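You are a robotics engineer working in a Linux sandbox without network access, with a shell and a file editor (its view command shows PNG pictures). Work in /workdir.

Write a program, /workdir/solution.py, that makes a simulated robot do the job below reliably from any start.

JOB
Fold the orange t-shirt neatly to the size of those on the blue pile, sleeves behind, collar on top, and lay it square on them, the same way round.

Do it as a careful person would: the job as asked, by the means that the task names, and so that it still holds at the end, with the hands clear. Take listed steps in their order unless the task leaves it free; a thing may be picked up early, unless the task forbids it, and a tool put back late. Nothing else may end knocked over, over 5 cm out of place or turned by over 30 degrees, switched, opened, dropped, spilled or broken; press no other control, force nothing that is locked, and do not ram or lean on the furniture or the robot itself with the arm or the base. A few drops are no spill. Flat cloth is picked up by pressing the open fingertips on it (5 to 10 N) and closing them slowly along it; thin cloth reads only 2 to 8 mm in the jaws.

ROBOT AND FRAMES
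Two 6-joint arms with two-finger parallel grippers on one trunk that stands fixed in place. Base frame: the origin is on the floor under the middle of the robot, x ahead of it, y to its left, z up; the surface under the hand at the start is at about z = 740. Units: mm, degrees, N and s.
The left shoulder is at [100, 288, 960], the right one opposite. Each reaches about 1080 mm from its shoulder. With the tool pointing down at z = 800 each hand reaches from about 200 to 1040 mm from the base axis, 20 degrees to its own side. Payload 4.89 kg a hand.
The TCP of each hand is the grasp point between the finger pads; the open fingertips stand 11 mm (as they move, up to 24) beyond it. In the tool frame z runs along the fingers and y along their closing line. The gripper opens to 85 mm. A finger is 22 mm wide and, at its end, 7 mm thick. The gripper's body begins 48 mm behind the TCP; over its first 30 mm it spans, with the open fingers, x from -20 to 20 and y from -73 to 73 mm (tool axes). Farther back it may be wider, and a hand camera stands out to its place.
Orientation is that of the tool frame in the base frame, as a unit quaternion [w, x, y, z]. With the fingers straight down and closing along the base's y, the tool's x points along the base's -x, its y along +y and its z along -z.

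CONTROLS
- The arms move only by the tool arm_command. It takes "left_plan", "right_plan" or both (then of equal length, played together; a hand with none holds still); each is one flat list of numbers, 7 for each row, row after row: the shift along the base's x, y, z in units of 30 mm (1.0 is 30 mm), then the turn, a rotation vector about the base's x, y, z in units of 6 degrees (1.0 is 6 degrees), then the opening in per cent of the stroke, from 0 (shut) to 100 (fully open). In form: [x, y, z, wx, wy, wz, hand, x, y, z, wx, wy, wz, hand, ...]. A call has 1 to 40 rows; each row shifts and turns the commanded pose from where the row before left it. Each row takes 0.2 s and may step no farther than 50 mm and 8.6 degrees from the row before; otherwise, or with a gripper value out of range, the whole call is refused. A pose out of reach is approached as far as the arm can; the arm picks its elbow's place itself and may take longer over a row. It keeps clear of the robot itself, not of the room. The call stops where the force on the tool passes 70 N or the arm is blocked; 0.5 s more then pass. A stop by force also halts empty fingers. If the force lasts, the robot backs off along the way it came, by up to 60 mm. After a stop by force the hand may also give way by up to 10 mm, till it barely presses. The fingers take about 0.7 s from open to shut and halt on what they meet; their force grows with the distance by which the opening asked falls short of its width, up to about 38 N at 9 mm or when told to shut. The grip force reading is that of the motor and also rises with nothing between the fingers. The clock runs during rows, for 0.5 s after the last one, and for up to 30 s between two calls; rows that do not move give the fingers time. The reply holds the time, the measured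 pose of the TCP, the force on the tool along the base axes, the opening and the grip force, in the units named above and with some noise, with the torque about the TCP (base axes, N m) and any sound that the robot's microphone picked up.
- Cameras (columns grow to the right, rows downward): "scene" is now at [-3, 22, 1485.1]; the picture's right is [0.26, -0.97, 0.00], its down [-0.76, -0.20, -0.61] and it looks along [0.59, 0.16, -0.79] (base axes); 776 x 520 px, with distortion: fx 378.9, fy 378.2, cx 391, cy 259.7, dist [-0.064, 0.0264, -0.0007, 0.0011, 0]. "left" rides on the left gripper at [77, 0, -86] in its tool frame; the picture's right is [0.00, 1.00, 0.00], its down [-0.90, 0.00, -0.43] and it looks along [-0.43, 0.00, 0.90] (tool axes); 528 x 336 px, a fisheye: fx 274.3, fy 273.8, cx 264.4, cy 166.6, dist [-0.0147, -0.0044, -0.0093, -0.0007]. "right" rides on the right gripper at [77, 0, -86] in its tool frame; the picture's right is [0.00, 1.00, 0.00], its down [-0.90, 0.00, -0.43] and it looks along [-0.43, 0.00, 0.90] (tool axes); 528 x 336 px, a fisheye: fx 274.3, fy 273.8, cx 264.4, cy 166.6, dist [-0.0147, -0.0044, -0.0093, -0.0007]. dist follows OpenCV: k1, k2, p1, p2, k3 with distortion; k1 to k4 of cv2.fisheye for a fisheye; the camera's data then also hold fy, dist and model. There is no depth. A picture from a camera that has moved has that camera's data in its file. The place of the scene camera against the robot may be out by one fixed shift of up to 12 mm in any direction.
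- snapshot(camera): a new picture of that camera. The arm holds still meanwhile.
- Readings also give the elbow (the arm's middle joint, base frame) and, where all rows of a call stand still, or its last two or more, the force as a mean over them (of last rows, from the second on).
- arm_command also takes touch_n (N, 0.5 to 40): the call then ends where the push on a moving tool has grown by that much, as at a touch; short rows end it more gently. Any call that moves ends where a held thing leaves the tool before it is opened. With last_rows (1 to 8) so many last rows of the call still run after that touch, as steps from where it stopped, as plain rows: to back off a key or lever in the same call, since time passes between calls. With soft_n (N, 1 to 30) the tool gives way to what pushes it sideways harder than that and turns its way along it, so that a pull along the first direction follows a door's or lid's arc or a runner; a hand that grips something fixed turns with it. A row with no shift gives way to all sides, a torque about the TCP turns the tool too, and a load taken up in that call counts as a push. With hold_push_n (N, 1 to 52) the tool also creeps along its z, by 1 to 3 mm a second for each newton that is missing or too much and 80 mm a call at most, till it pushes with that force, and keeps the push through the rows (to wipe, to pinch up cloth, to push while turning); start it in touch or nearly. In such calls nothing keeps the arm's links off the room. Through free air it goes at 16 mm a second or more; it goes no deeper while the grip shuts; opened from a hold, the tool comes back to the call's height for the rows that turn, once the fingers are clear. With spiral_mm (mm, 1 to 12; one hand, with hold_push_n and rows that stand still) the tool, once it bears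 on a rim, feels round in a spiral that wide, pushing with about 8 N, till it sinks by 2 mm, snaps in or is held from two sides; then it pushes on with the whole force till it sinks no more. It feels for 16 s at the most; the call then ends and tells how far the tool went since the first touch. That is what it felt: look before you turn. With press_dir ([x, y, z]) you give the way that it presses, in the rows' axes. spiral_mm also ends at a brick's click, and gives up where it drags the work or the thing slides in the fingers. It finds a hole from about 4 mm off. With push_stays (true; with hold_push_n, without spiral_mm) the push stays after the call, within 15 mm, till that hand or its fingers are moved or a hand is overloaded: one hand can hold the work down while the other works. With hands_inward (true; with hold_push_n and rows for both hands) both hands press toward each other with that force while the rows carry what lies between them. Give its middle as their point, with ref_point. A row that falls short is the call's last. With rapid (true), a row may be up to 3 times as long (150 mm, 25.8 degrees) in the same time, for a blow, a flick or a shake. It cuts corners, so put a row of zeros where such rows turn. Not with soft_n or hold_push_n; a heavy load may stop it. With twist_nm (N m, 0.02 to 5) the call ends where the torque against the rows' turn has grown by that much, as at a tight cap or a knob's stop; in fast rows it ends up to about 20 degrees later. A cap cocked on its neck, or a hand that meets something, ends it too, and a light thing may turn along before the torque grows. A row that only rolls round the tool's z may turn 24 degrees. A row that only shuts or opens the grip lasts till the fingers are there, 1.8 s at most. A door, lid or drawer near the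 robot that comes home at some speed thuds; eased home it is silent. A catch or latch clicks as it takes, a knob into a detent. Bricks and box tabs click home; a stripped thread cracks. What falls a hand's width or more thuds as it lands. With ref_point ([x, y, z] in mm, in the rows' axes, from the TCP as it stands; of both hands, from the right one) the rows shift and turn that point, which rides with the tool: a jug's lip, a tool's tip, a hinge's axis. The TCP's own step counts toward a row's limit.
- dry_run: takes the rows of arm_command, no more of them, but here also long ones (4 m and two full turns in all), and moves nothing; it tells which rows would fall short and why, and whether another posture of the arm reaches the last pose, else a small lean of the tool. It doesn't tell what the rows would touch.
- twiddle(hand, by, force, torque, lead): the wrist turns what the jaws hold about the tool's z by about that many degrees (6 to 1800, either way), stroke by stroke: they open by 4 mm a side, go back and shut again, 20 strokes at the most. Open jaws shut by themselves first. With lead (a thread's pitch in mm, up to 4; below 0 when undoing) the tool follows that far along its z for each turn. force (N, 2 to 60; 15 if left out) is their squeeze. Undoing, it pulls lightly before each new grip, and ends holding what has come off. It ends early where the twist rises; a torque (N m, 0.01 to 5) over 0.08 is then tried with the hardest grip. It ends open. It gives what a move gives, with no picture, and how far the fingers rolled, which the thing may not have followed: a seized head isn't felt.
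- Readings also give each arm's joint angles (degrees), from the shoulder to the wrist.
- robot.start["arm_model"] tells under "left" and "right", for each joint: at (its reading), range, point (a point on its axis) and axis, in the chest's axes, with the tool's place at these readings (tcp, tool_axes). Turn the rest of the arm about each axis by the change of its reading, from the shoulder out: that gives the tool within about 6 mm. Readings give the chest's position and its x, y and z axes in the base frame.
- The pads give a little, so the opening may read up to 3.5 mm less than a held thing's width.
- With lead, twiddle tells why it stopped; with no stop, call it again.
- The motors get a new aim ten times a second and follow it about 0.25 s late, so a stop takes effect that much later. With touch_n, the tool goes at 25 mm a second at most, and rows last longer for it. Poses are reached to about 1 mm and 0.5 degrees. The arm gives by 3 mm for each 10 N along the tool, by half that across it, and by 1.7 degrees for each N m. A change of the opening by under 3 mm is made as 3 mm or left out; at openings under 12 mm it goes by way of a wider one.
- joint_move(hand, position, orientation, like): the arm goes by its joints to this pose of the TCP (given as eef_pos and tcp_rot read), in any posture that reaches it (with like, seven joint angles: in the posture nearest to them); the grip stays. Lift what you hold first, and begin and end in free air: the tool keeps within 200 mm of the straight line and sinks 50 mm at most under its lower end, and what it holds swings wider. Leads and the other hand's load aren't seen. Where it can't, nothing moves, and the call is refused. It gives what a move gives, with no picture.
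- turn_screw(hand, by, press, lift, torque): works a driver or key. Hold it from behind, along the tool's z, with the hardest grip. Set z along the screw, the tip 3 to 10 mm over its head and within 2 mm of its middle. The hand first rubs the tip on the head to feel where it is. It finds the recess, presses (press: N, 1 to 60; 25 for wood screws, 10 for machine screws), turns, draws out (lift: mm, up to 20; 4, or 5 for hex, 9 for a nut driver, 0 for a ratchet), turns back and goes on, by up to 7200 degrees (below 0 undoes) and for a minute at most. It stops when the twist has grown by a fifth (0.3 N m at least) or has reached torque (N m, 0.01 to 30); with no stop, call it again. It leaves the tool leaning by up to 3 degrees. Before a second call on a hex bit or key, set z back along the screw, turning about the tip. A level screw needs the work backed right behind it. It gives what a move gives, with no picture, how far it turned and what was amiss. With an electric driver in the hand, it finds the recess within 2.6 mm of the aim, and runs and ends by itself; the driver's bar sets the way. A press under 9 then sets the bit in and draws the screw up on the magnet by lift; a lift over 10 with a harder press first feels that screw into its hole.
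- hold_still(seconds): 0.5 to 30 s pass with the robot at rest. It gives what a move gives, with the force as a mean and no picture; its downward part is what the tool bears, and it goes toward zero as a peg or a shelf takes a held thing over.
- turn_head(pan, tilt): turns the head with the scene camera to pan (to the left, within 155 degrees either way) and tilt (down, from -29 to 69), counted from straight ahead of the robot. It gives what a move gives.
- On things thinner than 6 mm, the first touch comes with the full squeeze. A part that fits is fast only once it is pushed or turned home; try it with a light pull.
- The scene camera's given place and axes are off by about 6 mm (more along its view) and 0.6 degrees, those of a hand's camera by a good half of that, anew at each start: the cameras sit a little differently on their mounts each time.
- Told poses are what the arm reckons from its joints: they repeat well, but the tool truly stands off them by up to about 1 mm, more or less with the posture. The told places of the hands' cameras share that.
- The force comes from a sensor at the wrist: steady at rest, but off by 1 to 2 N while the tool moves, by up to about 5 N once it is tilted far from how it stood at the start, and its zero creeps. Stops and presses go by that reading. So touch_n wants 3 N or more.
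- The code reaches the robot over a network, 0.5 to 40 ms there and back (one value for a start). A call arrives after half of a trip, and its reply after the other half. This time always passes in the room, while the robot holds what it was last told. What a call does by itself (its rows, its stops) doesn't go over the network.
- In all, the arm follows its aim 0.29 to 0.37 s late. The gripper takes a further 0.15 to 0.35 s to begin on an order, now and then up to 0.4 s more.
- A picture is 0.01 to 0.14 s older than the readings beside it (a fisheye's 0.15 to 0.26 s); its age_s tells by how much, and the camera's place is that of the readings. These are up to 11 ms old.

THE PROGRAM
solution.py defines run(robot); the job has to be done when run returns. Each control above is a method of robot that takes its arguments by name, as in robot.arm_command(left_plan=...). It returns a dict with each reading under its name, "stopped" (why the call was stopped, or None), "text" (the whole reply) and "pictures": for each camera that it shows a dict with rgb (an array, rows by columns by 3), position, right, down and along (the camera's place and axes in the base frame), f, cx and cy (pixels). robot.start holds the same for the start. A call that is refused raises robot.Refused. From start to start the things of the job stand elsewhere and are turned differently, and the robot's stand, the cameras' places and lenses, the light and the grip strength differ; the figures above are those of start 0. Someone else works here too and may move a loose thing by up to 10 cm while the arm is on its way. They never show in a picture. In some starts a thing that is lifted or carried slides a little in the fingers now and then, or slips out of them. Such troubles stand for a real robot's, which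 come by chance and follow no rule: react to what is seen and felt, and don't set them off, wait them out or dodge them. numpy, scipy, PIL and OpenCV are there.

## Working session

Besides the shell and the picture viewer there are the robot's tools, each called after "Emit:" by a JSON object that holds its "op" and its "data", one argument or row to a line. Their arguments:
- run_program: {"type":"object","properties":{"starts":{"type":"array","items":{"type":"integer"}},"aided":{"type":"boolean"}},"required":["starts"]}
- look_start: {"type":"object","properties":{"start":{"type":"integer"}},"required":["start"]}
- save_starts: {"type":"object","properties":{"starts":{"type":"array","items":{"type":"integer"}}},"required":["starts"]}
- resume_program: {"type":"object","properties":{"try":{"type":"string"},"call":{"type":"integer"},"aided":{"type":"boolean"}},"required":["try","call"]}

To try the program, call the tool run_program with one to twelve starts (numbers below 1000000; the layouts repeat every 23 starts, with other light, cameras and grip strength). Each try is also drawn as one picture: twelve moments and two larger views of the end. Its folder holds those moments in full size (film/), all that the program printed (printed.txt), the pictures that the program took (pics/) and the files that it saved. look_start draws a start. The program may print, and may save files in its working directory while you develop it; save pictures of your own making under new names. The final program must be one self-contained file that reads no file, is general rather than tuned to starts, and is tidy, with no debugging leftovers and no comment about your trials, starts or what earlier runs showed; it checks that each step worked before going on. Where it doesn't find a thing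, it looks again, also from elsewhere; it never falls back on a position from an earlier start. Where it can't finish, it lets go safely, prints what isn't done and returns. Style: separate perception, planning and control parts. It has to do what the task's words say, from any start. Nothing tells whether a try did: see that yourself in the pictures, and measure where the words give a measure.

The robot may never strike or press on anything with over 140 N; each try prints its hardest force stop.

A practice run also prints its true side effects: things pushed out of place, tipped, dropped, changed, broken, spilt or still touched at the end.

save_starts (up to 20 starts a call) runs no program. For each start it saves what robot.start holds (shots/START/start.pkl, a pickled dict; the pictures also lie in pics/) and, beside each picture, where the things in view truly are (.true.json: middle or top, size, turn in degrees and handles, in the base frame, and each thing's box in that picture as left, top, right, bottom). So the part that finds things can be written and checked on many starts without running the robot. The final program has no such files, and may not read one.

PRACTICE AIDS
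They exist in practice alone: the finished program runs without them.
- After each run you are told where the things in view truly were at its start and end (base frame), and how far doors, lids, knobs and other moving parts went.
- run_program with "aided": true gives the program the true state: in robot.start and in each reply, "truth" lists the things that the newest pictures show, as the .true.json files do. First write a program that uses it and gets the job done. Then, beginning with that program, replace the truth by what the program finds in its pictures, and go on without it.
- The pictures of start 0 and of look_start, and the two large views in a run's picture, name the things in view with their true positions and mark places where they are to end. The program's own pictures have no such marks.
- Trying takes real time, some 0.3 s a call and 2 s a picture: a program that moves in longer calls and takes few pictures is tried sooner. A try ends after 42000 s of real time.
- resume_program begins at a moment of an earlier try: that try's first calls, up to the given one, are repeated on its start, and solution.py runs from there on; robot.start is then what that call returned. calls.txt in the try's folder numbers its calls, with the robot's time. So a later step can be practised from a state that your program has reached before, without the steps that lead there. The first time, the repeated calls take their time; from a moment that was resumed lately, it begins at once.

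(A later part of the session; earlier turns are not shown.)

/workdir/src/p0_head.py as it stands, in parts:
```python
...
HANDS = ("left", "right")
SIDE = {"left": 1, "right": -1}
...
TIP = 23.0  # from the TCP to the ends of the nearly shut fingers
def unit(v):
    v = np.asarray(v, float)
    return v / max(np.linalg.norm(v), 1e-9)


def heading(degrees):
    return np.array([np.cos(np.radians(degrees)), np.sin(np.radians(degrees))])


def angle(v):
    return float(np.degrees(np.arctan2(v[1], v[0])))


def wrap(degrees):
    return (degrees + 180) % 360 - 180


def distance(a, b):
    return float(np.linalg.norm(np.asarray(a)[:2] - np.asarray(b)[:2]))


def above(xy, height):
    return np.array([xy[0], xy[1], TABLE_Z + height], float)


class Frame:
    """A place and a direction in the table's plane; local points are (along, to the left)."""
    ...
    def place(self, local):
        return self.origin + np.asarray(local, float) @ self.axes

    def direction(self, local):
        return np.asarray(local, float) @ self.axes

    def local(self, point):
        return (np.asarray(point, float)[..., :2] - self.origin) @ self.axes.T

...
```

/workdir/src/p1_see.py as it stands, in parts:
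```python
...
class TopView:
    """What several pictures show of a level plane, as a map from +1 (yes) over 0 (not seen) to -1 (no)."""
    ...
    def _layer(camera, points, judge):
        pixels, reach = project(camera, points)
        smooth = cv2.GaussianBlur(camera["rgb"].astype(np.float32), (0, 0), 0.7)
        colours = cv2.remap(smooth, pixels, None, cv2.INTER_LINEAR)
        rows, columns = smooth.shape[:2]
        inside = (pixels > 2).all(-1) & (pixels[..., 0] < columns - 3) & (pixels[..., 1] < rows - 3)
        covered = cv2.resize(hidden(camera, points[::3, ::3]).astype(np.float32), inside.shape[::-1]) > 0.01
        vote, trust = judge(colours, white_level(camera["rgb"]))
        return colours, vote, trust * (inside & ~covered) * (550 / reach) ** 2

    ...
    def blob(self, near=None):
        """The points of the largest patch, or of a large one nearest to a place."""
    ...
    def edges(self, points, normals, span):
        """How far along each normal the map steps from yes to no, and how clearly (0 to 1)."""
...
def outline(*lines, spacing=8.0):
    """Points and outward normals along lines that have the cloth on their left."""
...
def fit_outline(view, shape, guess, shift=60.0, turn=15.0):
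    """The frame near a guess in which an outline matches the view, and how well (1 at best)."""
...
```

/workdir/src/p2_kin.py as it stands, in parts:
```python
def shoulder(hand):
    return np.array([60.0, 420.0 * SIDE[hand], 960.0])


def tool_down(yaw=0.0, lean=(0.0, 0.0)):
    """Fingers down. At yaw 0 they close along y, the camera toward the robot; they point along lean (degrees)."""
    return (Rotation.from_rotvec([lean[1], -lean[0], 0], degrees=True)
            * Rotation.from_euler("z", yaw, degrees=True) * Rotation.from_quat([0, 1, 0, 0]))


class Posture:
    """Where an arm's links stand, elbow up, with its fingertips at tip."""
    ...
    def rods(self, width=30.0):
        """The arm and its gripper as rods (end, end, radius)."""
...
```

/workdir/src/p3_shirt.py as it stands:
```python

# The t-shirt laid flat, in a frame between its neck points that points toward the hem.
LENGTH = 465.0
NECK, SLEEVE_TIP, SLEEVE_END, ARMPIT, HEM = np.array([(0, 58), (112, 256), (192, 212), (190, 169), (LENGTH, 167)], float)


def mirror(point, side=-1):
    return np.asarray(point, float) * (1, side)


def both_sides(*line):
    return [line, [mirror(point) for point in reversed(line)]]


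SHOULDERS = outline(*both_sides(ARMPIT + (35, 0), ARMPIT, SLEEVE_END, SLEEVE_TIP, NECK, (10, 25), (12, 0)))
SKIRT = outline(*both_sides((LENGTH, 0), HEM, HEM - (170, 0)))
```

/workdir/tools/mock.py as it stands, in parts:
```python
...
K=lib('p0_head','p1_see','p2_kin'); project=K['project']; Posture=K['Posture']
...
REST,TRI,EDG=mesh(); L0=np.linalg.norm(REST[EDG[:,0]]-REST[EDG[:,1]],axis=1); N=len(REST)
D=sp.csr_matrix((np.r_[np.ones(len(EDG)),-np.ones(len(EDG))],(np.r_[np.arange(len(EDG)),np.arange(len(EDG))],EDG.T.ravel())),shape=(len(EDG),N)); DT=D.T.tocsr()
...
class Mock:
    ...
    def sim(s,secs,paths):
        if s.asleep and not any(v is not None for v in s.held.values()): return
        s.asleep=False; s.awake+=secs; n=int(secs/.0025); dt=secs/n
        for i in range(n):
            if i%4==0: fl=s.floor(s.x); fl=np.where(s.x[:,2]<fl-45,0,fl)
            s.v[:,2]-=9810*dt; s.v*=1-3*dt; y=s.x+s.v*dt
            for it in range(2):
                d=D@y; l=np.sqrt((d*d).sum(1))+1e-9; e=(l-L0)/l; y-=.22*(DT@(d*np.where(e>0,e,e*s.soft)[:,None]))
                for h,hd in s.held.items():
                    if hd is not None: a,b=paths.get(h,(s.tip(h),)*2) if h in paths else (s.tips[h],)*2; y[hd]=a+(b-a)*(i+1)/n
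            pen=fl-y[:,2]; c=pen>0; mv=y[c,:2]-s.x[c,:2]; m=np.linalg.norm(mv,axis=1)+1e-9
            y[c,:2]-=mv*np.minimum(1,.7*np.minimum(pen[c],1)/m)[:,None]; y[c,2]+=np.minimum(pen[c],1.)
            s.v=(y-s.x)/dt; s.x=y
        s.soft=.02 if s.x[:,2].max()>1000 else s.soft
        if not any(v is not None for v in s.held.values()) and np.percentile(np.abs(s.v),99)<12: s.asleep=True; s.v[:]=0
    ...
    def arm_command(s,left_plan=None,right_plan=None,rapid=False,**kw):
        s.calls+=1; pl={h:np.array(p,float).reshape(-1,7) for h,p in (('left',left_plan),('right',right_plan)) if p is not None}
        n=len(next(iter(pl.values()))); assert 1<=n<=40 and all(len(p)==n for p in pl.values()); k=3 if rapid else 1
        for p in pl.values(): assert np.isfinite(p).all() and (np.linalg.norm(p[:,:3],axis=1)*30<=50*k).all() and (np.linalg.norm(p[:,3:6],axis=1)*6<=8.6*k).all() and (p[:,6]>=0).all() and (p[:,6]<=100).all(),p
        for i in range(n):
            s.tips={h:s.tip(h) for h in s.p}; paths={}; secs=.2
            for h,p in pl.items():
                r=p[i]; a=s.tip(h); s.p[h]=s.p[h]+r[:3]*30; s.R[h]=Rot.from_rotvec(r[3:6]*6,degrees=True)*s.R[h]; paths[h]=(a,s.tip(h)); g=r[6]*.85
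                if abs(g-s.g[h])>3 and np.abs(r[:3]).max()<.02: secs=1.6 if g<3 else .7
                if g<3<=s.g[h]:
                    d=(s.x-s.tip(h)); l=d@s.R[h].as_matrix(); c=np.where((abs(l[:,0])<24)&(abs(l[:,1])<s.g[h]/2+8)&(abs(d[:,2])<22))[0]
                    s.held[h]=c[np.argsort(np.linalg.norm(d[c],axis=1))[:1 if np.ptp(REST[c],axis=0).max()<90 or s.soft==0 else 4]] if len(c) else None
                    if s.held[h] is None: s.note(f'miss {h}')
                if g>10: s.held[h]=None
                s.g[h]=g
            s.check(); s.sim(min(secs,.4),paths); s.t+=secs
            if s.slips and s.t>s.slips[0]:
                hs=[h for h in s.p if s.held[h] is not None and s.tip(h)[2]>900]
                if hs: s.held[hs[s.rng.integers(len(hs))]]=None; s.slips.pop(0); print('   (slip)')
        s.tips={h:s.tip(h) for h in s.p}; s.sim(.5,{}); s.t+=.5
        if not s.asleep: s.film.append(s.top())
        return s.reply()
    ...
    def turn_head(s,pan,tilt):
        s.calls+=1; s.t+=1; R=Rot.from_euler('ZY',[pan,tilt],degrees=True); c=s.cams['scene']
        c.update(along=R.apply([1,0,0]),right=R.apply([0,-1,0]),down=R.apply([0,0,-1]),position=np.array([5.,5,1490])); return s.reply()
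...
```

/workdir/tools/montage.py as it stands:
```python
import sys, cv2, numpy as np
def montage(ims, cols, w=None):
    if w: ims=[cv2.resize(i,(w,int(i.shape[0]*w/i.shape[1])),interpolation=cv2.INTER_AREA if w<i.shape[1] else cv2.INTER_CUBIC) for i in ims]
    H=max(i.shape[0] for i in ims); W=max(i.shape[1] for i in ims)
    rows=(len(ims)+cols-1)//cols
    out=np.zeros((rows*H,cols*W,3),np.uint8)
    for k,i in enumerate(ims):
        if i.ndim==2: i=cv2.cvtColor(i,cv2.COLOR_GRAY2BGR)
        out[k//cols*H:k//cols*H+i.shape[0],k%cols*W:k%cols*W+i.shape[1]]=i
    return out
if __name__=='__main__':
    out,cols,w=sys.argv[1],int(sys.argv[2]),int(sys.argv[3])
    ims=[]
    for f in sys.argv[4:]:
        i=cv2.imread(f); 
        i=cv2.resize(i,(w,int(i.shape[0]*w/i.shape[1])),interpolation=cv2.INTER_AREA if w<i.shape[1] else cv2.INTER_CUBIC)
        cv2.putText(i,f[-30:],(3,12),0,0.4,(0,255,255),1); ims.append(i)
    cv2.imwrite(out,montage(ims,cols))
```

```bash
cd /workdir && cat >> src/p2_kin.py <<'E'

class Pose:
    """Fingertips' place, yaw and lean of the tool, and the opening in mm (None: as it is)."""

    def __init__(self, tip, yaw, lean=(0.0, 0.0), opening=None):
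        self.tip, self.yaw, self.lean, self.opening = np.array(tip, float), float(yaw), np.array(lean, float), opening

    def rotation(self):
        return tool_down(self.yaw, self.lean)

    def but(self, shift=(0, 0, 0), **changes):
        return Pose(**{**vars(self), "tip": self.tip + shift, **changes})


def bearing(hand, xy):
    """The yaw at which the wrist is in the middle of its range there."""
    return angle(np.asarray(xy)[:2] - shoulder(hand)[:2]) + 12 * SIDE[hand]


def within_reach(hand, pose, along=None, stretch=790):
    """The pose, leant outward (or only along a given line) as far as the arm needs to get there."""
    outward = heading(bearing(hand, pose.tip))
    way, most = (outward, 100) if along is None else (along * np.sign(along @ outward + 1e-9), 50)
    for more in range(0, most, 3):
        leant = pose.but(lean=pose.lean + more * way)
        if Posture(hand, leant.tip, leant.rotation()).stretch < stretch:
            break
    return leant

E
cat > src/p5_act.py <<'E'

class Arms:
    """Moves both hands through poses and takes pictures."""

    def __init__(self, robot):
        self.robot, self.reading = robot, robot.start
        self.opening = {hand: self.width(hand) if self.width(hand) > 15 else 0.0 for hand in HANDS}

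    def width(self, hand):
        return self.reading[hand + "_gripper_width"]

    def force(self, hand):
        return np.array(self.reading[hand + "_wrist_force"], float)

    def pose(self, hand):
        w, x, y, z = self.reading[hand + "_tcp_rot"]
        rotation = Rotation.from_quat([x, y, z, w])
        forward = rotation.apply([0, 0, 1])
        tip = np.array(self.reading[hand + "_eef_pos"], float) + TIP * forward
        lean = unit(forward[:2]) * np.degrees(np.arccos(np.clip(-forward[2], -1, 1)))
        yaw = (tool_down(0, lean).inv() * rotation).as_rotvec(degrees=True)[2]
        middle = bearing(hand, tip)
        return Pose(tip, middle + wrap(-yaw - middle), lean)

    def move(self, paths, step=48.0, turn=8.0, settle=0):
        """Takes the hands through lists of poses, side by side; step and turn are the most for one row."""
        paths = {hand: path if isinstance(path, list) else [path] for hand, path in paths.items()}
        now = {hand: self.pose(hand) for hand in paths}
        rows = {hand: [] for hand in paths}
        for k in range(max(map(len, paths.values()))):
            goal = {hand: path[k] if k < len(path) and path[k] else now[hand] for hand, path in paths.items()}
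            count = max(self._rows_needed(now[hand], goal[hand], step, turn) for hand in paths)
            for hand in paths:
                if goal[hand].opening is not None:
                    self.opening[hand] = goal[hand].opening
                rows[hand] += self._rows(now[hand], goal[hand], count, self.opening[hand])
            now = goal
        for hand in paths:
            rows[hand] += [[0.0] * 6 + rows[hand][-1][6:]] * settle
        for first in range(0, len(rows[hand]), 40):
            plans = {h + "_plan": np.ravel(rows[h][first:first + 40]).tolist() for h in rows}
            self.take(self.robot.arm_command(rapid=step > 48 or turn > 8, **plans))
            if self.reading["stopped"]:
                break

    def take(self, reading):
        self.reading = reading

    @staticmethod
    def _rows_needed(a, b, step, turn):
        tilt = np.linalg.norm(b.lean - a.lean)
        way = np.linalg.norm(b.tip - a.tip) + TIP * np.radians(tilt)
        return int(max(1, np.ceil(way / step), np.ceil((abs(b.yaw - a.yaw) * (1 + tilt / 400) + tilt) / turn)))

    @staticmethod
    def _rows(a, b, count, opening):
        parts = np.linspace(0, 1, count + 1)
        turns = [tool_down(a.yaw + t * (b.yaw - a.yaw), a.lean + t * (b.lean - a.lean)) for t in parts]
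        places = [a.tip + t * (b.tip - a.tip) - TIP * turn.apply([0, 0, 1]) for t, turn in zip(parts, turns)]
        return [[*((places[i + 1] - places[i]) / 30), *((turns[i + 1] * turns[i].inv()).as_rotvec(degrees=True) / 6),
                 min(100.0, opening / 0.85)] for i in range(count)]

    def pictures(self, *cameras):
        bodies = []
        for hand in HANDS:
            pose = self.pose(hand)
            bodies += Posture(hand, pose.tip, pose.rotation()).rods(self.width(hand))
        return [dict(self.snapshot(name), bodies=bodies, name=name) for name in cameras]

    def snapshot(self, name):
        return self.robot.snapshot(camera=name)["pictures"][name]

E
sed -i 's|(550 / reach) \*\* 2|(550 / reach) ** 6|' src/p1_see.py
cat > src/x_log.py <<'E'

import pickle
T0 = time.time()
class Logged(Arms):
    n = 0; tag = ''; log = []; truth = None
    def __init__(s, robot):
        Arms.__init__(s, robot); s.truth = robot.start.get('truth'); s.things = {}; s.keep()
    def keep(s):
        for t in (s.truth['things'] if isinstance(s.truth, dict) else s.truth) or []:
            if 'orange' in t['name']: s.things['shirt'] = t
            elif t['centre'][2] > 765: s.things['pile'] = t
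    def take(s, r):
        s.reading = r; s.n += 1; s.truth = r.get('truth', s.truth); s.keep(); s.log.append({k: v for k, v in r.items() if k != 'pictures'})
        import inspect
        tag = [f.function for f in inspect.stack()[1:4] if f.function != 'move'][0]
        print(f"#{s.n} {tag} t{r['time_s']} W{time.time()-T0:.0f}", (r['stopped'] or '')[:90], *[f"| {s.pose(h).tip.round().astype(int).tolist()} F{r[h+'_wrist_force']} w{r[h+'_gripper_width']}".replace(', ', ',') for h in HANDS], flush=True)
    def snapshot(s, name):
        r = s.robot.snapshot(camera=name); s.n += 1; s.truth = r.get('truth', s.truth); s.keep(); s.log.append(dict(snap=name, truth=r.get('truth')))
        pickle.dump(s.log, open('log.pkl', 'wb')); return r['pictures'][name]
    def rept(s):
        t = s.things.get('shirt')
        if t: print('     truth', str(np.array(t['own_corners']).astype(int).tolist()).replace(' ', ''), 'neck', t['neck'], 'top', t['top_z'], flush=True)

E
cat > src/x_lib.py <<'E'

class Grip:
    def __init__(s, edge, out, bite=24., gap=7., end=None, margin=16., scoop=0., height=0., yaw=None):
        s.edge, s.out, s.bite, s.gap, s.end, s.margin, s.scoop, s.height, s.yaw = np.array(edge, float), unit(out), bite, gap, end, margin, scoop, height, yaw
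    def centre(s): return s.edge - s.out * (s.bite - s.gap) / 2
    def pose(s, hand, height):
        mid = bearing(hand, s.edge) if s.yaw is None else s.yaw
        yaw = mid + (angle(s.out) + 90 - mid + 90) % 180 - 90
        return within_reach(hand, Pose(above(s.centre(), height), yaw, -s.out * s.scoop, s.bite + s.gap), heading(yaw), 803)
    def offset(s, view, p, n, span):
        o, c = view.edges(p + np.outer([-6, 0, 6], [n[1], -n[0]]), np.array([n] * 3), span)
        return float(np.median(o)) if np.median(c) > 0.55 else 0.
    def refine(s, view, span=22):
        e0 = s.edge.copy()
        for _ in range(2):
            s.edge = s.edge + s.out * s.offset(view, s.edge, s.out, span)
            if s.end is not None: s.edge = s.edge + s.end * s.offset(view, s.edge - 0.8 * s.bite * s.out + s.margin * s.end, s.end, span)
        print('     refine', e0.round(), (s.edge - e0).round())
def around(p, r): return (p[0] - r, p[0] + r, p[1] - r, p[1] + r)
def tip_grip(pts, d, inset=17, opening=40):
    s = pts @ d; near = pts[s > s.max() - 45]; end = pts[s > s.max() - 8].mean(0); ax = unit(end - near.mean(0)); n = np.array([-ax[1], ax[0]])
    g = Grip(end - inset * ax + n * opening / 2, n, opening / 2, opening / 2); g.edge = end - inset * ax; g.tipdir = ax; g.inset = inset
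    return g
def pinch(A, grips, force=7., after=True):
    R = {h: g.pose(h, 85) for h, g in grips.items()}
    A.move(R, 110, 22, settle=1)
    for (h, g), pic in zip(grips.items(), A.pictures(*grips)):
        v = TopView([pic], around(g.edge, 90), height=2 + g.height, cell=1.5)
        if hasattr(g, 'tipdir'):
            pts = v.blob(g.edge); pts = pts[np.linalg.norm(pts - g.edge, axis=1) < 55]
            if len(pts) > 50: e = tip_grip(pts, g.tipdir, g.inset).edge; print('     tip', g.edge.round(), (e - g.edge).round()); g.edge = e
        else: g.refine(v)
    F0 = {h: A.force(h)[2] for h in grips}
    low = {h: 2.0 + g.height * 0.55 for h, g in grips.items()}
    A.move({h: [R[h].but(tip=above(g.centre(), low[h] + dz)) for dz in (45, 10, 0)] for h, g in grips.items()})
    print('     press', {h: round(A.force(h)[2] - F0[h], 1) for h in grips})
    A.move({h: A.pose(h).but((0, 0, float(np.clip((A.force(h)[2] - F0[h] - force) * 0.3, -2.5, 6))), opening=0.) for h in grips})
    A.move({h: A.pose(h) for h in grips}) if max(A.width(h) for h in grips) > 22 else None
    if after: A.pictures(*grips)
def look_pose(h, xy, height=380):
    return within_reach(h, Pose(above(np.array(xy) + (35, 0), height), 0, (-13, 0), 85.))
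def look(A, c, hands=HANDS, spread=135, height=380, dx=0):
    A.move({h: look_pose(h, (c[0] + dx * SIDE[h], c[1] + SIDE[h] * spread * (len(hands) - 1)), height) for h in hands}, 110, 22, settle=1)
    pics = A.pictures(*hands); A.pictures('scene'); A.rept(); return pics
def release(A, away, brush=0., lift=110, then=None):
    A.move({h: [A.pose(h).but(opening=24.)] + [A.pose(h).but((*(a * f * max(brush, 8)), 0 if brush else 12 * f)) for f in ((.5, 1) if brush else (1,))]
            + [within_reach(h, A.pose(h).but((*(a * (brush + 12)), z))) for z in (45, lift)] for h, a in away.items()})
def pair(F, yaws, s, height, d, lean=(0, 0)):
    sg = np.sign(F.axes[1][1])
    return {h: within_reach(h, Pose(above(F.place((s, sg * SIDE[h] * d / 2)), height), yaws[h], lean)) for h in HANDS}
def zipp(ways): return {h: [w[h] for w in ways] for h in HANDS}
def hang(A, F, s, height, d, dstep, first=200):
    a, b = A.pose('left'), A.pose('right')
    turn = wrap(angle(F.axes[1] * np.sign(F.axes[1][1])) - angle(a.tip - b.tip))
    yaws = {h: float(np.clip(A.pose(h).yaw + turn, -135, 135)) for h in HANDS}
    top = pair(F, yaws, s, height, d)
    up = {h: within_reach(h, A.pose(h).but((*(0.3 * (top[h].tip - A.pose(h).tip)[:2]), first))) for h in HANDS}
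    A.move(zipp([up, top]), 80, 16, settle=1)
    for i in range(7):
        n = unit(A.pose('left').tip - A.pose('right').tip); T = (A.force('right') - A.force('left')) @ n / 2
        if T > 1.2 or not dstep or min(A.width(h) for h in HANDS) < 0.6: break
        d += dstep; A.move(pair(F, yaws, s, height, d))
    if T > 3: d -= min(25, (T - 2) * 3)
    print('   held', round(d), 'T', round(T, 1)); A.pictures('scene'); A.rept()
    return yaws, d
def lay(A, F, L, d, dstep):
    """F: where the hands end, and their way"""
    yaws, d = hang(A, F, -L - 50, L + 50, d, dstep)
    A.move(zipp([pair(F, yaws, s, z, d) for s, z in ((-L - 35, L - 5), (-0.45 * L, 0.33 * L), (-50, 28), (0, 14))]))
def fold_sleeve(A, h, S, side, g, tilt, zend, UF=104, brush=40):
    a = A.pose(h); e = S.local(g.edge - g.bite * g.out); out = S.axes @ g.out; out2 = S.direction(out * (1, -1))
    b = above(S.place((e[0], side * (2 * UF + 17) - e[1])), zend); r = distance(a.tip, b) / 2
    yaw = a.yaw + (angle(out2) - angle(g.out) + 90) % 180 - 90
    path = []
    for t in np.linspace(0, np.pi, 7)[1:]:
        f = (1 - np.cos(t)) / 2
        path.append(within_reach(h, Pose(a.tip + (b - a.tip) * f + [0, 0, 0.62 * r * np.sin(t) + tilt / 9 * f], a.yaw + (yaw - a.yaw) * t / np.pi, a.lean * (1 - f) - out2 * tilt * t / np.pi)))
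    A.move({h: path}, 60, 20); A.pictures(h)
    release(A, {h: out2}, brush)
def carry(A, K, half_w, length, pile, across_end, tilt=45, bite=30):
    """K: frame at the collar end of the face-down package"""
    grips = {}
    for h in HANDS:
        side = SIDE[h] * np.sign(K.axes[1][1]); o = K.axes[1] * side
        if across_end: grips[h] = Grip(K.place((length, side * (half_w - 24))), K.axes[0], bite, 14, o, 24, scoop=9, height=10, yaw=90 * -SIDE[h])
        else: grips[h] = Grip(K.place((length - 20, side * half_w)), o, bite + 4, 12, K.axes[0], 20, scoop=9, height=10)
    pinch(A, grips)
    F = pile; d = distance(A.pose('left').tip, A.pose('right').tip) + (0 if across_end else -8)
    l = length - (bite if across_end else 20); s0 = -length / 2; end = s0 + l
    yaws, d = hang(A, F, s0 - 20, 41 + length + 30, d, 0, 130)
    A.pictures('left', 'right')
    ways = [pair(F, yaws, s, 41 + z, d, -F.axes[0] * tilt * f) for s, z, f in ((s0 - 5, l - 5, .2), (s0 + 0.4 * l, 0.68 * l, .5), (end - 35, 60, .9), (end + 4, 20, 1))]
    A.move(zipp(ways), 40); A.pictures('scene'); A.rept()
    release(A, {h: F.axes[0] for h in HANDS}, 30 if across_end else 0)
def pile_frame(A):
    p = A.things['pile']; return Frame(p['centre'], p['yaw'] - 90)
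E
cat > src/e4.py <<'E'
def run(robot):
    A = Logged(robot); A.rept(); pile = pile_frame(A)
    X = pile.origin[0] < 650
    table, yc, x0 = ((355, 1150, -690, 690), 200, 400) if X else ((408, 1190, -750, 635), 100, 450)
    A.take(robot.turn_head(pan=4, tilt=45))
    c = np.array(A.things['shirt']['centre'][:2])
    A.move(dict(left=look_pose('left', c, 300), right=look_pose('right', pile.origin - (0, 60), 330)), 110, 22, settle=1)
    pics = A.pictures('left', 'right', 'scene')
    pts = TopView(pics[:1], table, height=6).blob(); far = pts[np.argmax(np.linalg.norm(pts - pts.mean(0), axis=1))]
    print('far', far, A.things['shirt']['own_corners'][3])
    A.move(dict(right=Pose((500, -520, 1080), 0)), 110, 22)
    pinch(A, dict(left=tip_grip(pts[np.linalg.norm(pts - far, axis=1) < 60], unit(far - pts.mean(0)))))
    a = A.pose('left'); xr = x0 + 190; ya, yb = yc - 200, yc + 330
    def L(y, z): return within_reach('left', Pose(above((xr, y), z), a.yaw))
    A.move(dict(left=[a.but((0, 0, 250)), L(ya, 600)]), 80, 16, settle=1)
    A.move(dict(left=[L(ya + 15, 500), L(ya + 370, 130), L(yb, 20)], right=[None, None, look_pose('right', (xr, ya + 60), 330)]), 48, 16, settle=1)
    pts = TopView(A.pictures('right'), table, height=4).blob(); A.rept()
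    pinch(A, dict(right=tip_grip(pts, np.array([0, -1.]))))
    F = Frame((x0 + 340, yc + 20), 0)
    lay(A, F, 320, max(430, distance(A.pose('left').tip, A.pose('right').tip) - 30), 25)
    s_, h_ = A.pose('left').tip[:2], A.pose('right').tip[:2]
    release(A, dict(right=unit([1, -1])))
    v = TopView(look(A, F.place((-180, -40)), ['right'], height=400), table)
    S_, H_ = SLEEVE_TIP, mirror(HEM)
    g = Frame((0, 0), angle(h_ - s_) - angle(H_ - S_)); g = Frame((s_ + h_) / 2 - g.place((S_ + H_) / 2), g.turn)
    shape = outline([mirror(p) for p in (mirror((NECK + SLEEVE_TIP) / 2), mirror(NECK), (12, 0), NECK, SLEEVE_TIP, SLEEVE_END, ARMPIT)])
    f, s = fit_outline(v, shape, g, 60, 20); print('diag', f.origin, f.turn, s)
    ax = f.direction(unit(mirror(SLEEVE_TIP - NECK))); out = np.array([ax[1], -ax[0]])
    pinch(A, dict(right=Grip(f.place(mirror(SLEEVE_TIP)) - 17 * ax, out, end=ax, margin=17)))
    F = Frame((x0 + 380, yc + 10), 0)
    lay(A, F, 360, 440, 25)
    release(A, {h: unit([1, SIDE[h]]) for h in HANDS})
    v = TopView(look(A, F.place((-220, 0))), table)
    f, s = fit_outline(v, SKIRT, Frame(F.place((110, 0)), 180), 70, 15); print('skirt', f.origin, f.turn, s)
    grips = {}
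    for h in HANDS:
        side = -SIDE[h]; k = f.place(mirror(HEM, side)); o = f.axes[1] * side
        grips[h] = Grip(k - 17 * o, f.axes[0], end=o, margin=17, yaw=-90 * SIDE[h]) if X else Grip(k - 16 * f.axes[0], o, end=f.axes[0])
    pinch(A, grips)
    F = Frame((x0, yc), 0); l = LENGTH - (24 if X else 16)
    yaws, d = hang(A, F, -50, LENGTH + 40, distance(A.pose('left').tip, A.pose('right').tip) - (6 if X else 18), 10)
    A.move(zipp([pair(F, yaws, s, z, d) for s, z in ((-30, l + 10), (150, 325), (325, 200))])); A.pictures('left', 'right', 'scene'); A.rept()
    A.move(zipp([pair(F, yaws, s, z, d, (-lean, 0)) for s, z, lean in ((255, 170, 0), (185, 150, 0 if X else 8), (125, 115, 0 if X else 16))]), settle=1)
    v = TopView(A.pictures('left', 'right'), table); A.pictures('scene'); A.rept()
    S, s = fit_outline(v, outline(*both_sides(SLEEVE_TIP, NECK, (10, 25), (12, 0))), F, 50, 10); print('shoulders', S.origin, S.turn, s)
    if s < 0.35: S = F
    yaws = {h: y + S.turn for h, y in yaws.items()}; st = 2 * 238 + 20 - l
    A.move(zipp([pair(S, yaws, s, z, d) for s, z in ((st + 25, 55), (st, 14))]))
    release(A, {h: unit(-S.axes[0] + (0 if X else 2) * SIDE[h] * S.axes[1]) for h in HANDS})
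    v = TopView(look(A, S.place((120, 0)), height=330), table)
    S, s = fit_outline(v, SHOULDERS, S, 30, 8); print('half', S.origin, S.turn, s)
    grips = {}
    for h in HANDS:
        a, b = mirror(SLEEVE_TIP, SIDE[h]), mirror(SLEEVE_END, SIDE[h]); t = unit(b - a)
        grips[h] = Grip(S.place(a + (b - a) * (0.5 if X else 0.72)), S.direction(np.array([-t[1], t[0]]) * SIDE[h]))
    pinch(A, grips)
    fold_sleeve(A, 'left', S, 1, grips['left'], 0, 16)
    A.move(dict(left=look_pose('left', S.place((120, 270)), 330)), 110, 22, settle=1); A.pictures('left')
    fold_sleeve(A, 'right', S, -1, grips['right'], 45 if X else 0, 19, brush=40 if X else 0)
    v = TopView(look(A, S.place((120, 0)), height=280), table, height=10)
    pts = S.local(v.blob()); lo, hi = np.percentile(pts, 1.5, axis=0), np.percentile(pts, 98.5, axis=0); print('package', lo, hi)
    carry(A, S, 106, 238, pile, X)
    look(A, pile.origin, ['right'], height=300)
E
sed -i 's/^LENGTH = 465.0/LENGTH = 470.0/; s/\[(0, 58), (112, 256), (192, 212), (190, 169), (LENGTH, 167)\]/[(0, 58), (114, 260), (197, 216), (195, 171), (LENGTH, 170)]/' src/p3_shirt.py
cat > mk.sh <<'E'
cd /workdir/src; cat p0_head.py p1_see.py p2_kin.py p3_shirt.py p5_act.py x_log.py x_lib.py $1.py > ../solution.py
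E
sh mk.sh e4; time python3 tools/mock.py 5 2>&1 | tail -70
```

```text
#23 release t26.6 W2  | [740,441,754] F[0.0,0.0,0.0] w4.4 | [748,-10,864] F[0.0,0.0,0.0] w24.0
#24 look t28.5 W2  | [740,441,754] F[0.0,0.0,0.0] w4.4 | [595,180,1140] F[0.0,0.0,0.0] w85.0
     truth [[745,8,742],[488,165,742],[689,437,742],[423,79,742]] neck [504.0, 343.0, 742.0] top 754.0
diag [499.42567273 350.67585195] -42.32567980886517 0.6278507709503174
#27 pinch t30.2 W2  | [740,441,754] F[0.0,0.0,0.0] w4.4 | [421,96,825] F[0.0,0.0,0.0] w30.999999999999996
     refine [412.  98.] [14. -0.]
#29 pinch t31.3 W2  | [740,441,754] F[0.0,0.0,0.0] w4.4 | [435,96,742] F[0.0,0.0,5.0] w30.999999999999996
     press {'right': np.float64(5.0)}
#30 pinch t32.0 W2  | [740,441,754] F[-5.9,-6.6,-0.2] w4.4 | [435,96,741] F[5.9,6.6,6.8] w4.4
#32 hang t34.3 W2  | [370,430,1150] F[-0.0,-1.6,-0.0] w4.4 | [370,-10,1150] F[0.0,1.6,0.0] w4.4
   held 440 T 1.6
     truth [[358,93,742],[356,400,763],[370,436,1093],[372,-23,1124]] neck [378.0, 214.0, 1003.0] top 1150.0
#34 lay t37.8 W3  | [780,430,754] F[-0.0,-1.6,-0.0] w4.4 | [780,-10,754] F[0.0,1.6,0.0] w4.4
#35 release t39.8 W3  | [788,438,864] F[0.0,0.0,0.0] w24.0 | [788,-18,864] F[0.0,0.0,0.0] w24.0
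#36 look t41.9 W3  | [595,345,1120] F[0.0,0.0,0.0] w85.0 | [595,75,1120] F[0.0,0.0,0.0] w85.0
     truth [[382,77,742],[413,414,742],[731,436,742],[744,-3,742]] neck [647.0, 216.0, 742.0] top 742.0
skirt [860.781999   201.61066678] 174.46671856758198 0.8409405946731567
#40 pinch t43.8 W3  | [416,398,825] F[0.0,0.0,0.0] w30.999999999999996 | [387,94,825] F[0.0,0.0,0.0] w30.999999999999996
     refine [408. 399.] [ 2. -4.]
     refine [378.  95.] [0. 3.]
#43 pinch t44.9 W3  | [418,394,742] F[0.0,0.0,4.9] w30.999999999999996 | [387,97,742] F[0.0,0.0,5.0] w30.999999999999996
     press {'left': np.float64(4.9), 'right': np.float64(5.0)}
#44 pinch t45.6 W3  | [418,394,741] F[-0.9,-8.9,6.5] w4.4 | [387,97,741] F[0.9,8.9,6.5] w4.4
#47 hang t47.7 W3  | [350,346,1250] F[0.0,-6.9,-0.0] w4.4 | [350,53,1250] F[-0.0,6.9,0.0] w4.4
   held 278 T 6.9
     truth [[347,36,1228],[348,365,1228],[368,348,815],[365,66,813]] neck [353.0, 195.0, 749.0] top 1250.0
#49 run t50.6 W3  | [725,339,940] F[0.0,-1.7,-0.0] w4.4 | [725,61,940] F[-0.0,1.7,0.0] w4.4
     truth [[736,58,914],[735,342,914],[441,364,742],[400,35,742]] neck [379.0, 192.0, 742.0] top 940.0
#53 run t52.5 W4  | [525,339,855] F[0.0,-1.7,-0.0] w4.4 | [525,61,855] F[-0.0,1.7,0.0] w4.4
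     truth [[510,61,831],[509,339,831],[441,364,742],[400,35,742]] neck [379.0, 192.0, 742.0] top 855.0
shoulders [363.38486764 197.67764351] -9.747495906649098 0.471013605594635
#57 run t54.0 W4  | [436,326,754] F[-0.3,-1.7,-0.0] w4.4 | [389,52,754] F[0.3,1.7,0.0] w4.4
#58 release t56.0 W4  | [424,328,864] F[0.0,0.0,0.0] w24.0 | [377,54,864] F[0.0,0.0,0.0] w24.0
#59 look t57.9 W4  | [517,312,1070] F[0.0,0.0,0.0] w85.0 | [517,42,1070] F[0.0,0.0,0.0] w85.0
     truth [[406,57,742],[448,327,742],[441,364,742],[400,35,742]] neck [379.0, 192.0, 742.0] top 763.0
half [366.10416085 200.79316421] -9.437859936929472 0.3156692385673523
#63 pinch t59.2 W4  | [553,403,825] F[0.0,0.0,0.0] w30.999999999999996 | [478,-51,825] F[0.0,0.0,0.0] w30.999999999999996
     refine [559. 410.] [0. 0.]
     refine [480. -59.] [0. 0.]
#66 pinch t60.3 W4  | [553,403,742] F[0.0,0.0,5.0] w30.999999999999996 | [478,-51,742] F[0.0,0.0,5.0] w30.999999999999996
     press {'left': np.float64(5.0), 'right': np.float64(5.0)}
   !!! 67 miss left
   !!! 67 miss right
#67 pinch t61.0 W4  | [553,403,741] F[0.0,0.0,6.5] w0.0 | [478,-51,741] F[0.0,0.0,6.5] w0.0
#70 fold_sleeve t62.7 W4  | [510,185,756] F[0.0,0.0,0.0] w0.0 | [478,-51,741] F[0.0,0.0,6.5] w0.0
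#72 release t64.9 W4  | [526,136,866] F[0.0,0.0,0.0] w24.0 | [478,-51,741] F[0.0,0.0,6.5] w0.0
#73 run t66.4 W4  | [564,448,1070] F[0.0,0.0,0.0] w85.0 | [478,-51,741] F[0.0,0.0,6.5] w0.0
#75 fold_sleeve t68.3 W4  | [564,448,1070] F[0.0,0.0,0.0] w85.0 | [507,169,764] F[0.0,0.0,0.0] w0.0
   !!! 77 reach right 821 at [531. 201. 764.]
#77 release t70.7 W4  | [564,448,1070] F[0.0,0.0,0.0] w85.0 | [539,210,874] F[0.0,0.0,0.0] w24.0
#78 look t72.0 W4  | [519,316,1020] F[0.0,0.0,0.0] w85.0 | [519,46,1020] F[0.0,0.0,0.0] w85.0
     truth [[406,57,742],[448,327,742],[441,364,742],[400,35,742]] neck [379.0, 192.0, 742.0] top 763.0
package [  11.93146625 -151.26347524] [235.4625943  171.31992138]
#82 pinch t73.7 W4  | [606,244,825] F[0.0,0.0,0.0] w44.0 | [580,82,825] F[0.0,0.0,0.0] w44.0
     refine [614. 243.] [-4.  1.]
     refine [587.  81.] [ 4. -1.]
#85 pinch t74.8 W5  | [603,245,747] F[0.0,0.0,0.0] w44.0 | [584,81,747] F[0.0,0.0,0.0] w44.0
     press {'left': np.float64(0.0), 'right': np.float64(0.0)}
#86 pinch t75.5 W5  | [603,245,745] F[0.0,0.0,0.0] w4.4 | [584,81,745] F[0.0,0.0,0.0] w4.4
#89 hang t77.8 W5  | [718,-190,1049] F[0.0,0.0,0.0] w4.4 | [675,-348,1049] F[0.0,0.0,0.0] w4.4
   held 164 T 0.0
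     truth [[678,-368,842],[748,-191,825],[707,-171,766],[653,-370,817]] neck [679.0, -258.0, 761.0] top 1049.0
   !!! 93 reach right 184 at [ 470. -293.  821.]
#93 carry t80.5 W5  | [493,-130,801] F[0.0,0.0,0.0] w4.4 | [451,-288,801] F[0.0,0.0,0.0] w4.4
     truth [[603,-339,783],[614,-140,864],[649,-112,831],[626,-315,783]] neck [656.0, -223.0, 809.0] top 864.0
   !!! 95 reach right 172 at [ 451. -288.  801.]
#95 release t82.7 W5  | [453,-119,911] F[0.0,0.0,0.0] w24.0 | [410,-277,911] F[0.0,0.0,0.0] w24.0
#96 look t84.8 W5  | [453,-119,911] F[0.0,0.0,0.0] w24.0 | [597,-233,1040] F[0.0,0.0,0.0] w85.0
     truth [[599,-336,783],[651,-160,783],[647,-98,780],[624,-311,783]] neck [625.0, -215.0, 783.0] top 847.0
END 5 t85 awake51 pics51 along -110.0 83.0 across -152.0 102.0 neck [-56. -33.] issues 7
real	0m5.943s
user	0m5.721s
sys	0m0.291s
```

View /workdir/view/mock5.png

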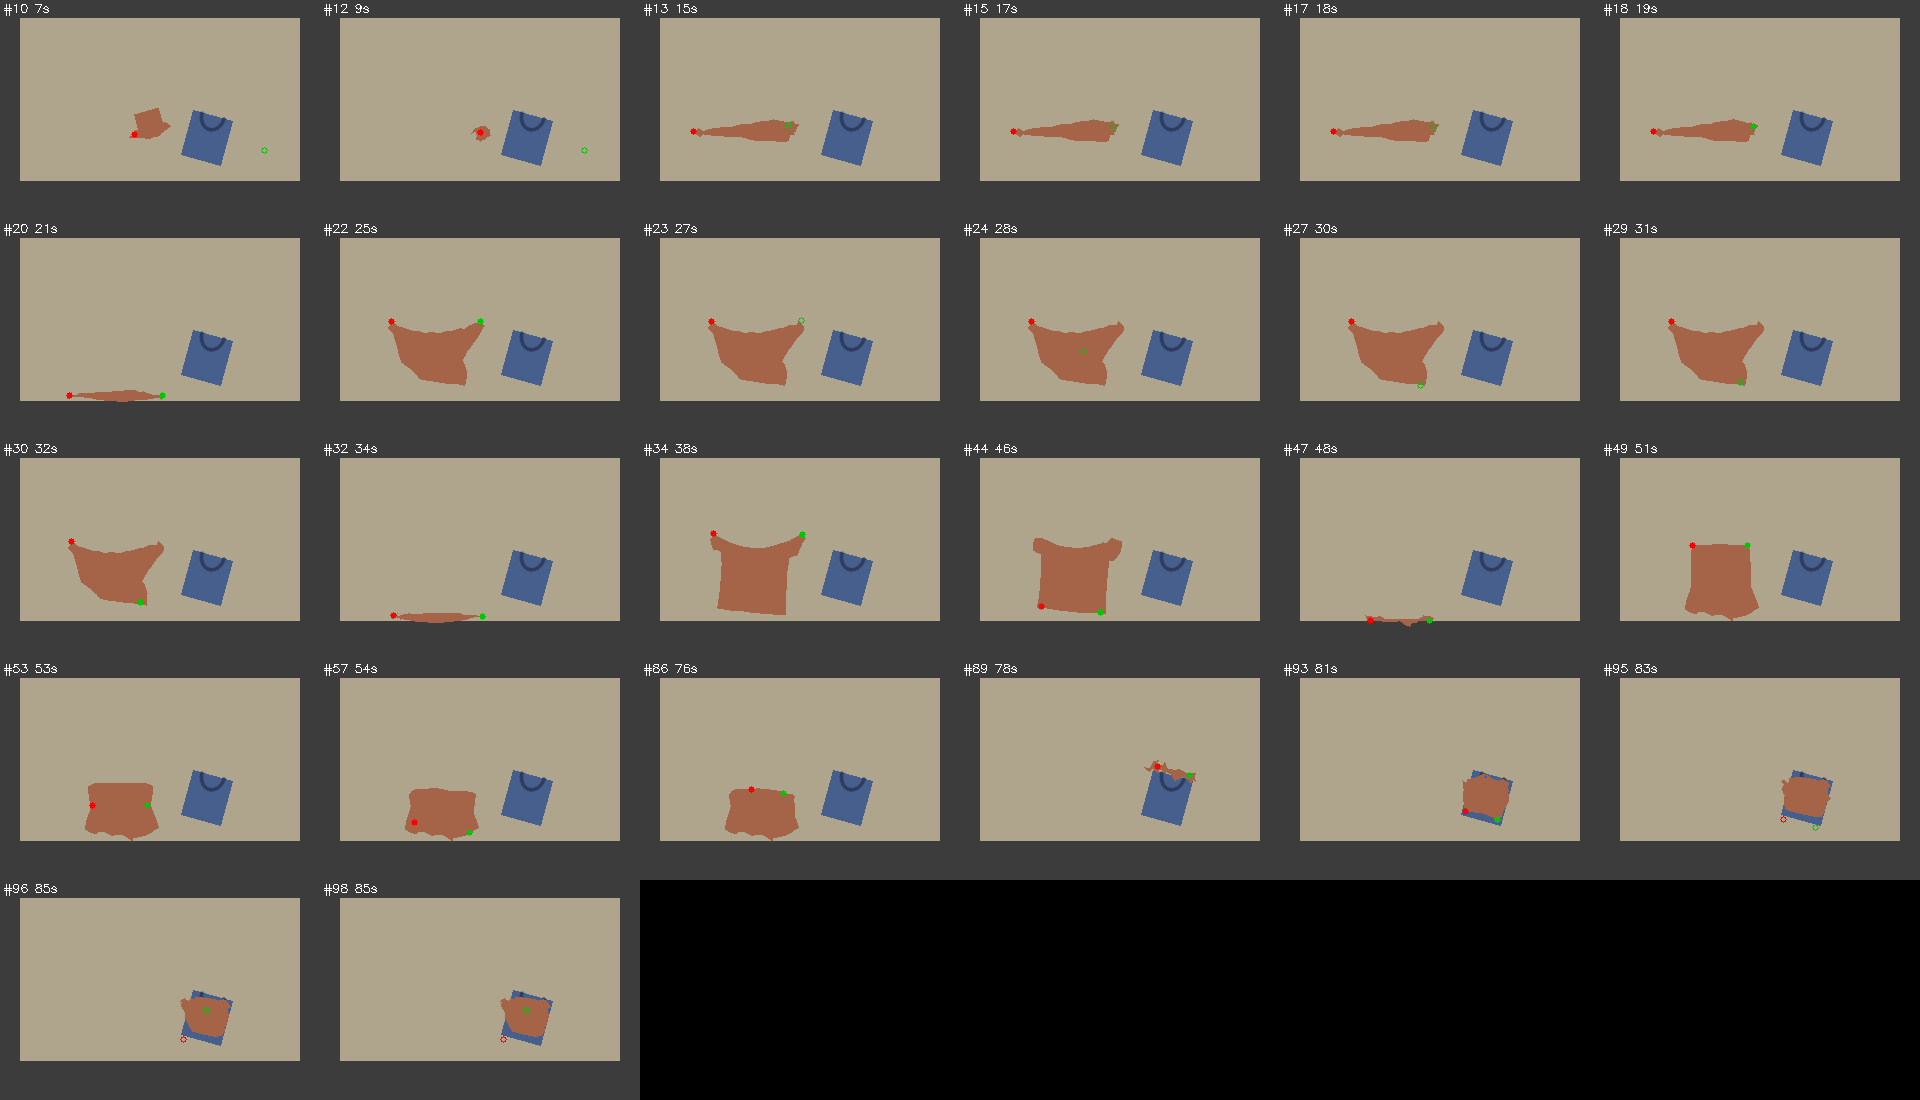

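```bash
cd /workdir && python3 - <<'E'
import re
p='tools/mock.py'; s=open(p).read()
s=s.replace("d=D@y; l=np.sqrt((d*d).sum(1))+1e-9; e=(l-L0)/l; y-=.22*(DT@(d*np.where(e>0,e,e*s.soft)[:,None]))",
"d=s.D@y; l=np.sqrt((d*d).sum(1))+1e-9; e=(l-s.L0)/l; y-=.22*(s.DT@(d*np.where(e>0,e,e*s.soft)[:,None]))")
s=s.replace("    soft=0.\n","""    soft=0.; D,DT,L0=D,DT,L0; sheet=False
    def glue(s,on):
        s.D,s.DT,s.L0=D,DT,L0
        if on:
            q=s.x[:,:2]; T=Delaunay(q+s.rng.normal(0,.3,q.shape)).simplices; E=np.unique(np.sort(np.vstack([T[:,[0,1]],T[:,[1,2]],T[:,[0,2]]]),1),axis=0)
            l=np.linalg.norm(q[E[:,0]]-q[E[:,1]],axis=1); E=E[l<70]; s.x[:,2]=s.x[:,2].min()
            s.D=sp.csr_matrix((np.r_[np.ones(len(E)),-np.ones(len(E))],(np.r_[np.arange(len(E)),np.arange(len(E))],E.T.ravel())),shape=(len(E),N)); s.DT=s.D.T.tocsr()*.8; s.L0=l[l<70]
    def cheat(s):
        if any(v is None for v in s.held.values()):
            if any(v is not None and s.tip(h)[2]>1150 for h,v in s.held.items()): s.soft=.02; s.glue(False)
            return
        a,b=[REST[s.held[h][0]] for h in s.p]; A,B=s.tip('left'),s.tip('right')
        if min(a[0],b[0])>420 and abs(a[1]-b[1])>250 and A[2]>1200:
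            e=K['unit'](A-B)*np.sign(a[1]-b[1]); q=REST-(a+b)/2; s.x=(A+B)/2+np.outer(q[:,1],e)+np.outer(q[:,0],[0,0,1])+s.rng.normal(0,.3,(N,3)); s.v[:]=0; s.soft=.6
""")
s=s.replace("s.soft=.02 if s.x[:,2].max()>1000 else s.soft","s.soft=max(s.soft,.02) if s.x[:,2].max()>1000 else s.soft")
s=s.replace("s.sim(.5,{}); s.t+=.5\n","s.sim(.5,{}); s.t+=.5; s.cheat()\n")
s=s.replace("                if g<3<=s.g[h]:\n","                if g<3<=s.g[h]:\n                    if s.soft>.5 and np.linalg.norm(s.x[:,:2]-s.x[:,:2].mean(0),axis=1).max()<195 and s.D is D: s.glue(True)\n")
s=s.replace("if abs(g-s.g[h])>3 and np.abs(r[:3]).max()<.02: secs","if abs(g-s.g[h])>3 and np.abs(r[:3]).max()<.2: secs")
open(p,'w').write(s)
p='src/p2_kin.py'; s=open(p).read()
s=s.replace('''        if Posture(hand, leant.tip, leant.rotation()).stretch < stretch:
            break
''','''        if Posture(hand, leant.tip, leant.rotation()).stretch < stretch:
            break
    while Posture(hand, leant.tip, leant.rotation()).stretch < 250 and leant.lean @ outward > 3:
        leant = leant.but(lean=leant.lean - 3 * outward)
''')
open(p,'w').write(s)
E
sh mk.sh e4; python3 tools/mock.py 5 2>&1 | grep -E "!!!|END|skirt|shoulders|half|package|diag|held"; python3 tools/mock.py 13 2>&1 | grep -E "!!!|END|skirt|shoulders|half|package|diag|held"; python3 tools/montage.py view/o.png 1 1500 view/mock13.png
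```

```text
   !!! 18 tension 22
   !!! 19 tension 22
   held 443 T 11.6
diag [499.44843759 350.73167514] -42.3225056603243 0.6271961331367493
   held 440 T 1.6
skirt [860.78687651 201.56908283] 174.46452077539055 0.8415738344192505
   held 278 T 6.9
shoulders [356.60769344 200.43326959] -6.258182783479093 0.47605466842651367
half [355.06668758 219.20304255] -6.725674717741573 0.3841133117675781
   !!! 67 miss left
   !!! 67 miss right
   !!! 77 reach right 821 at [520. 227. 764.]
package [  19.93608566 -189.8864104 ] [242.6590917  167.30078904]
   held 165 T 2.8
END 5 t93 awake51 pics51 along -99.0 106.0 across -145.0 164.0 neck [-86.   7.] issues 5
   !!! 18 tension 28
   !!! 19 tension 28
   !!! 20 tension 17
   held 471 T 17.0
   !!! 21 tension 17
diag [554.77931716 241.43426658] -36.38522814154503 0.868081271648407
   held 440 T 1.6
skirt [925.05492965 141.85383676] 181.09334704613653 0.7344880104064941
   held 337 T 3.7
shoulders [432.80071634  61.71077409] 4.31916819545292 0.6248883605003357
half [432.73851175  58.4716902 ] 5.224110255897833 0.41191717982292175
   !!! 70 miss left
   !!! 70 miss right
package [  12.8170427  -157.30796033] [233.24532762 177.43586731]
   held 183 T 0.0
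END 13 t91 awake52 pics51 along -113.0 91.0 across -117.0 119.0 neck [-41.   6.] issues 6
```

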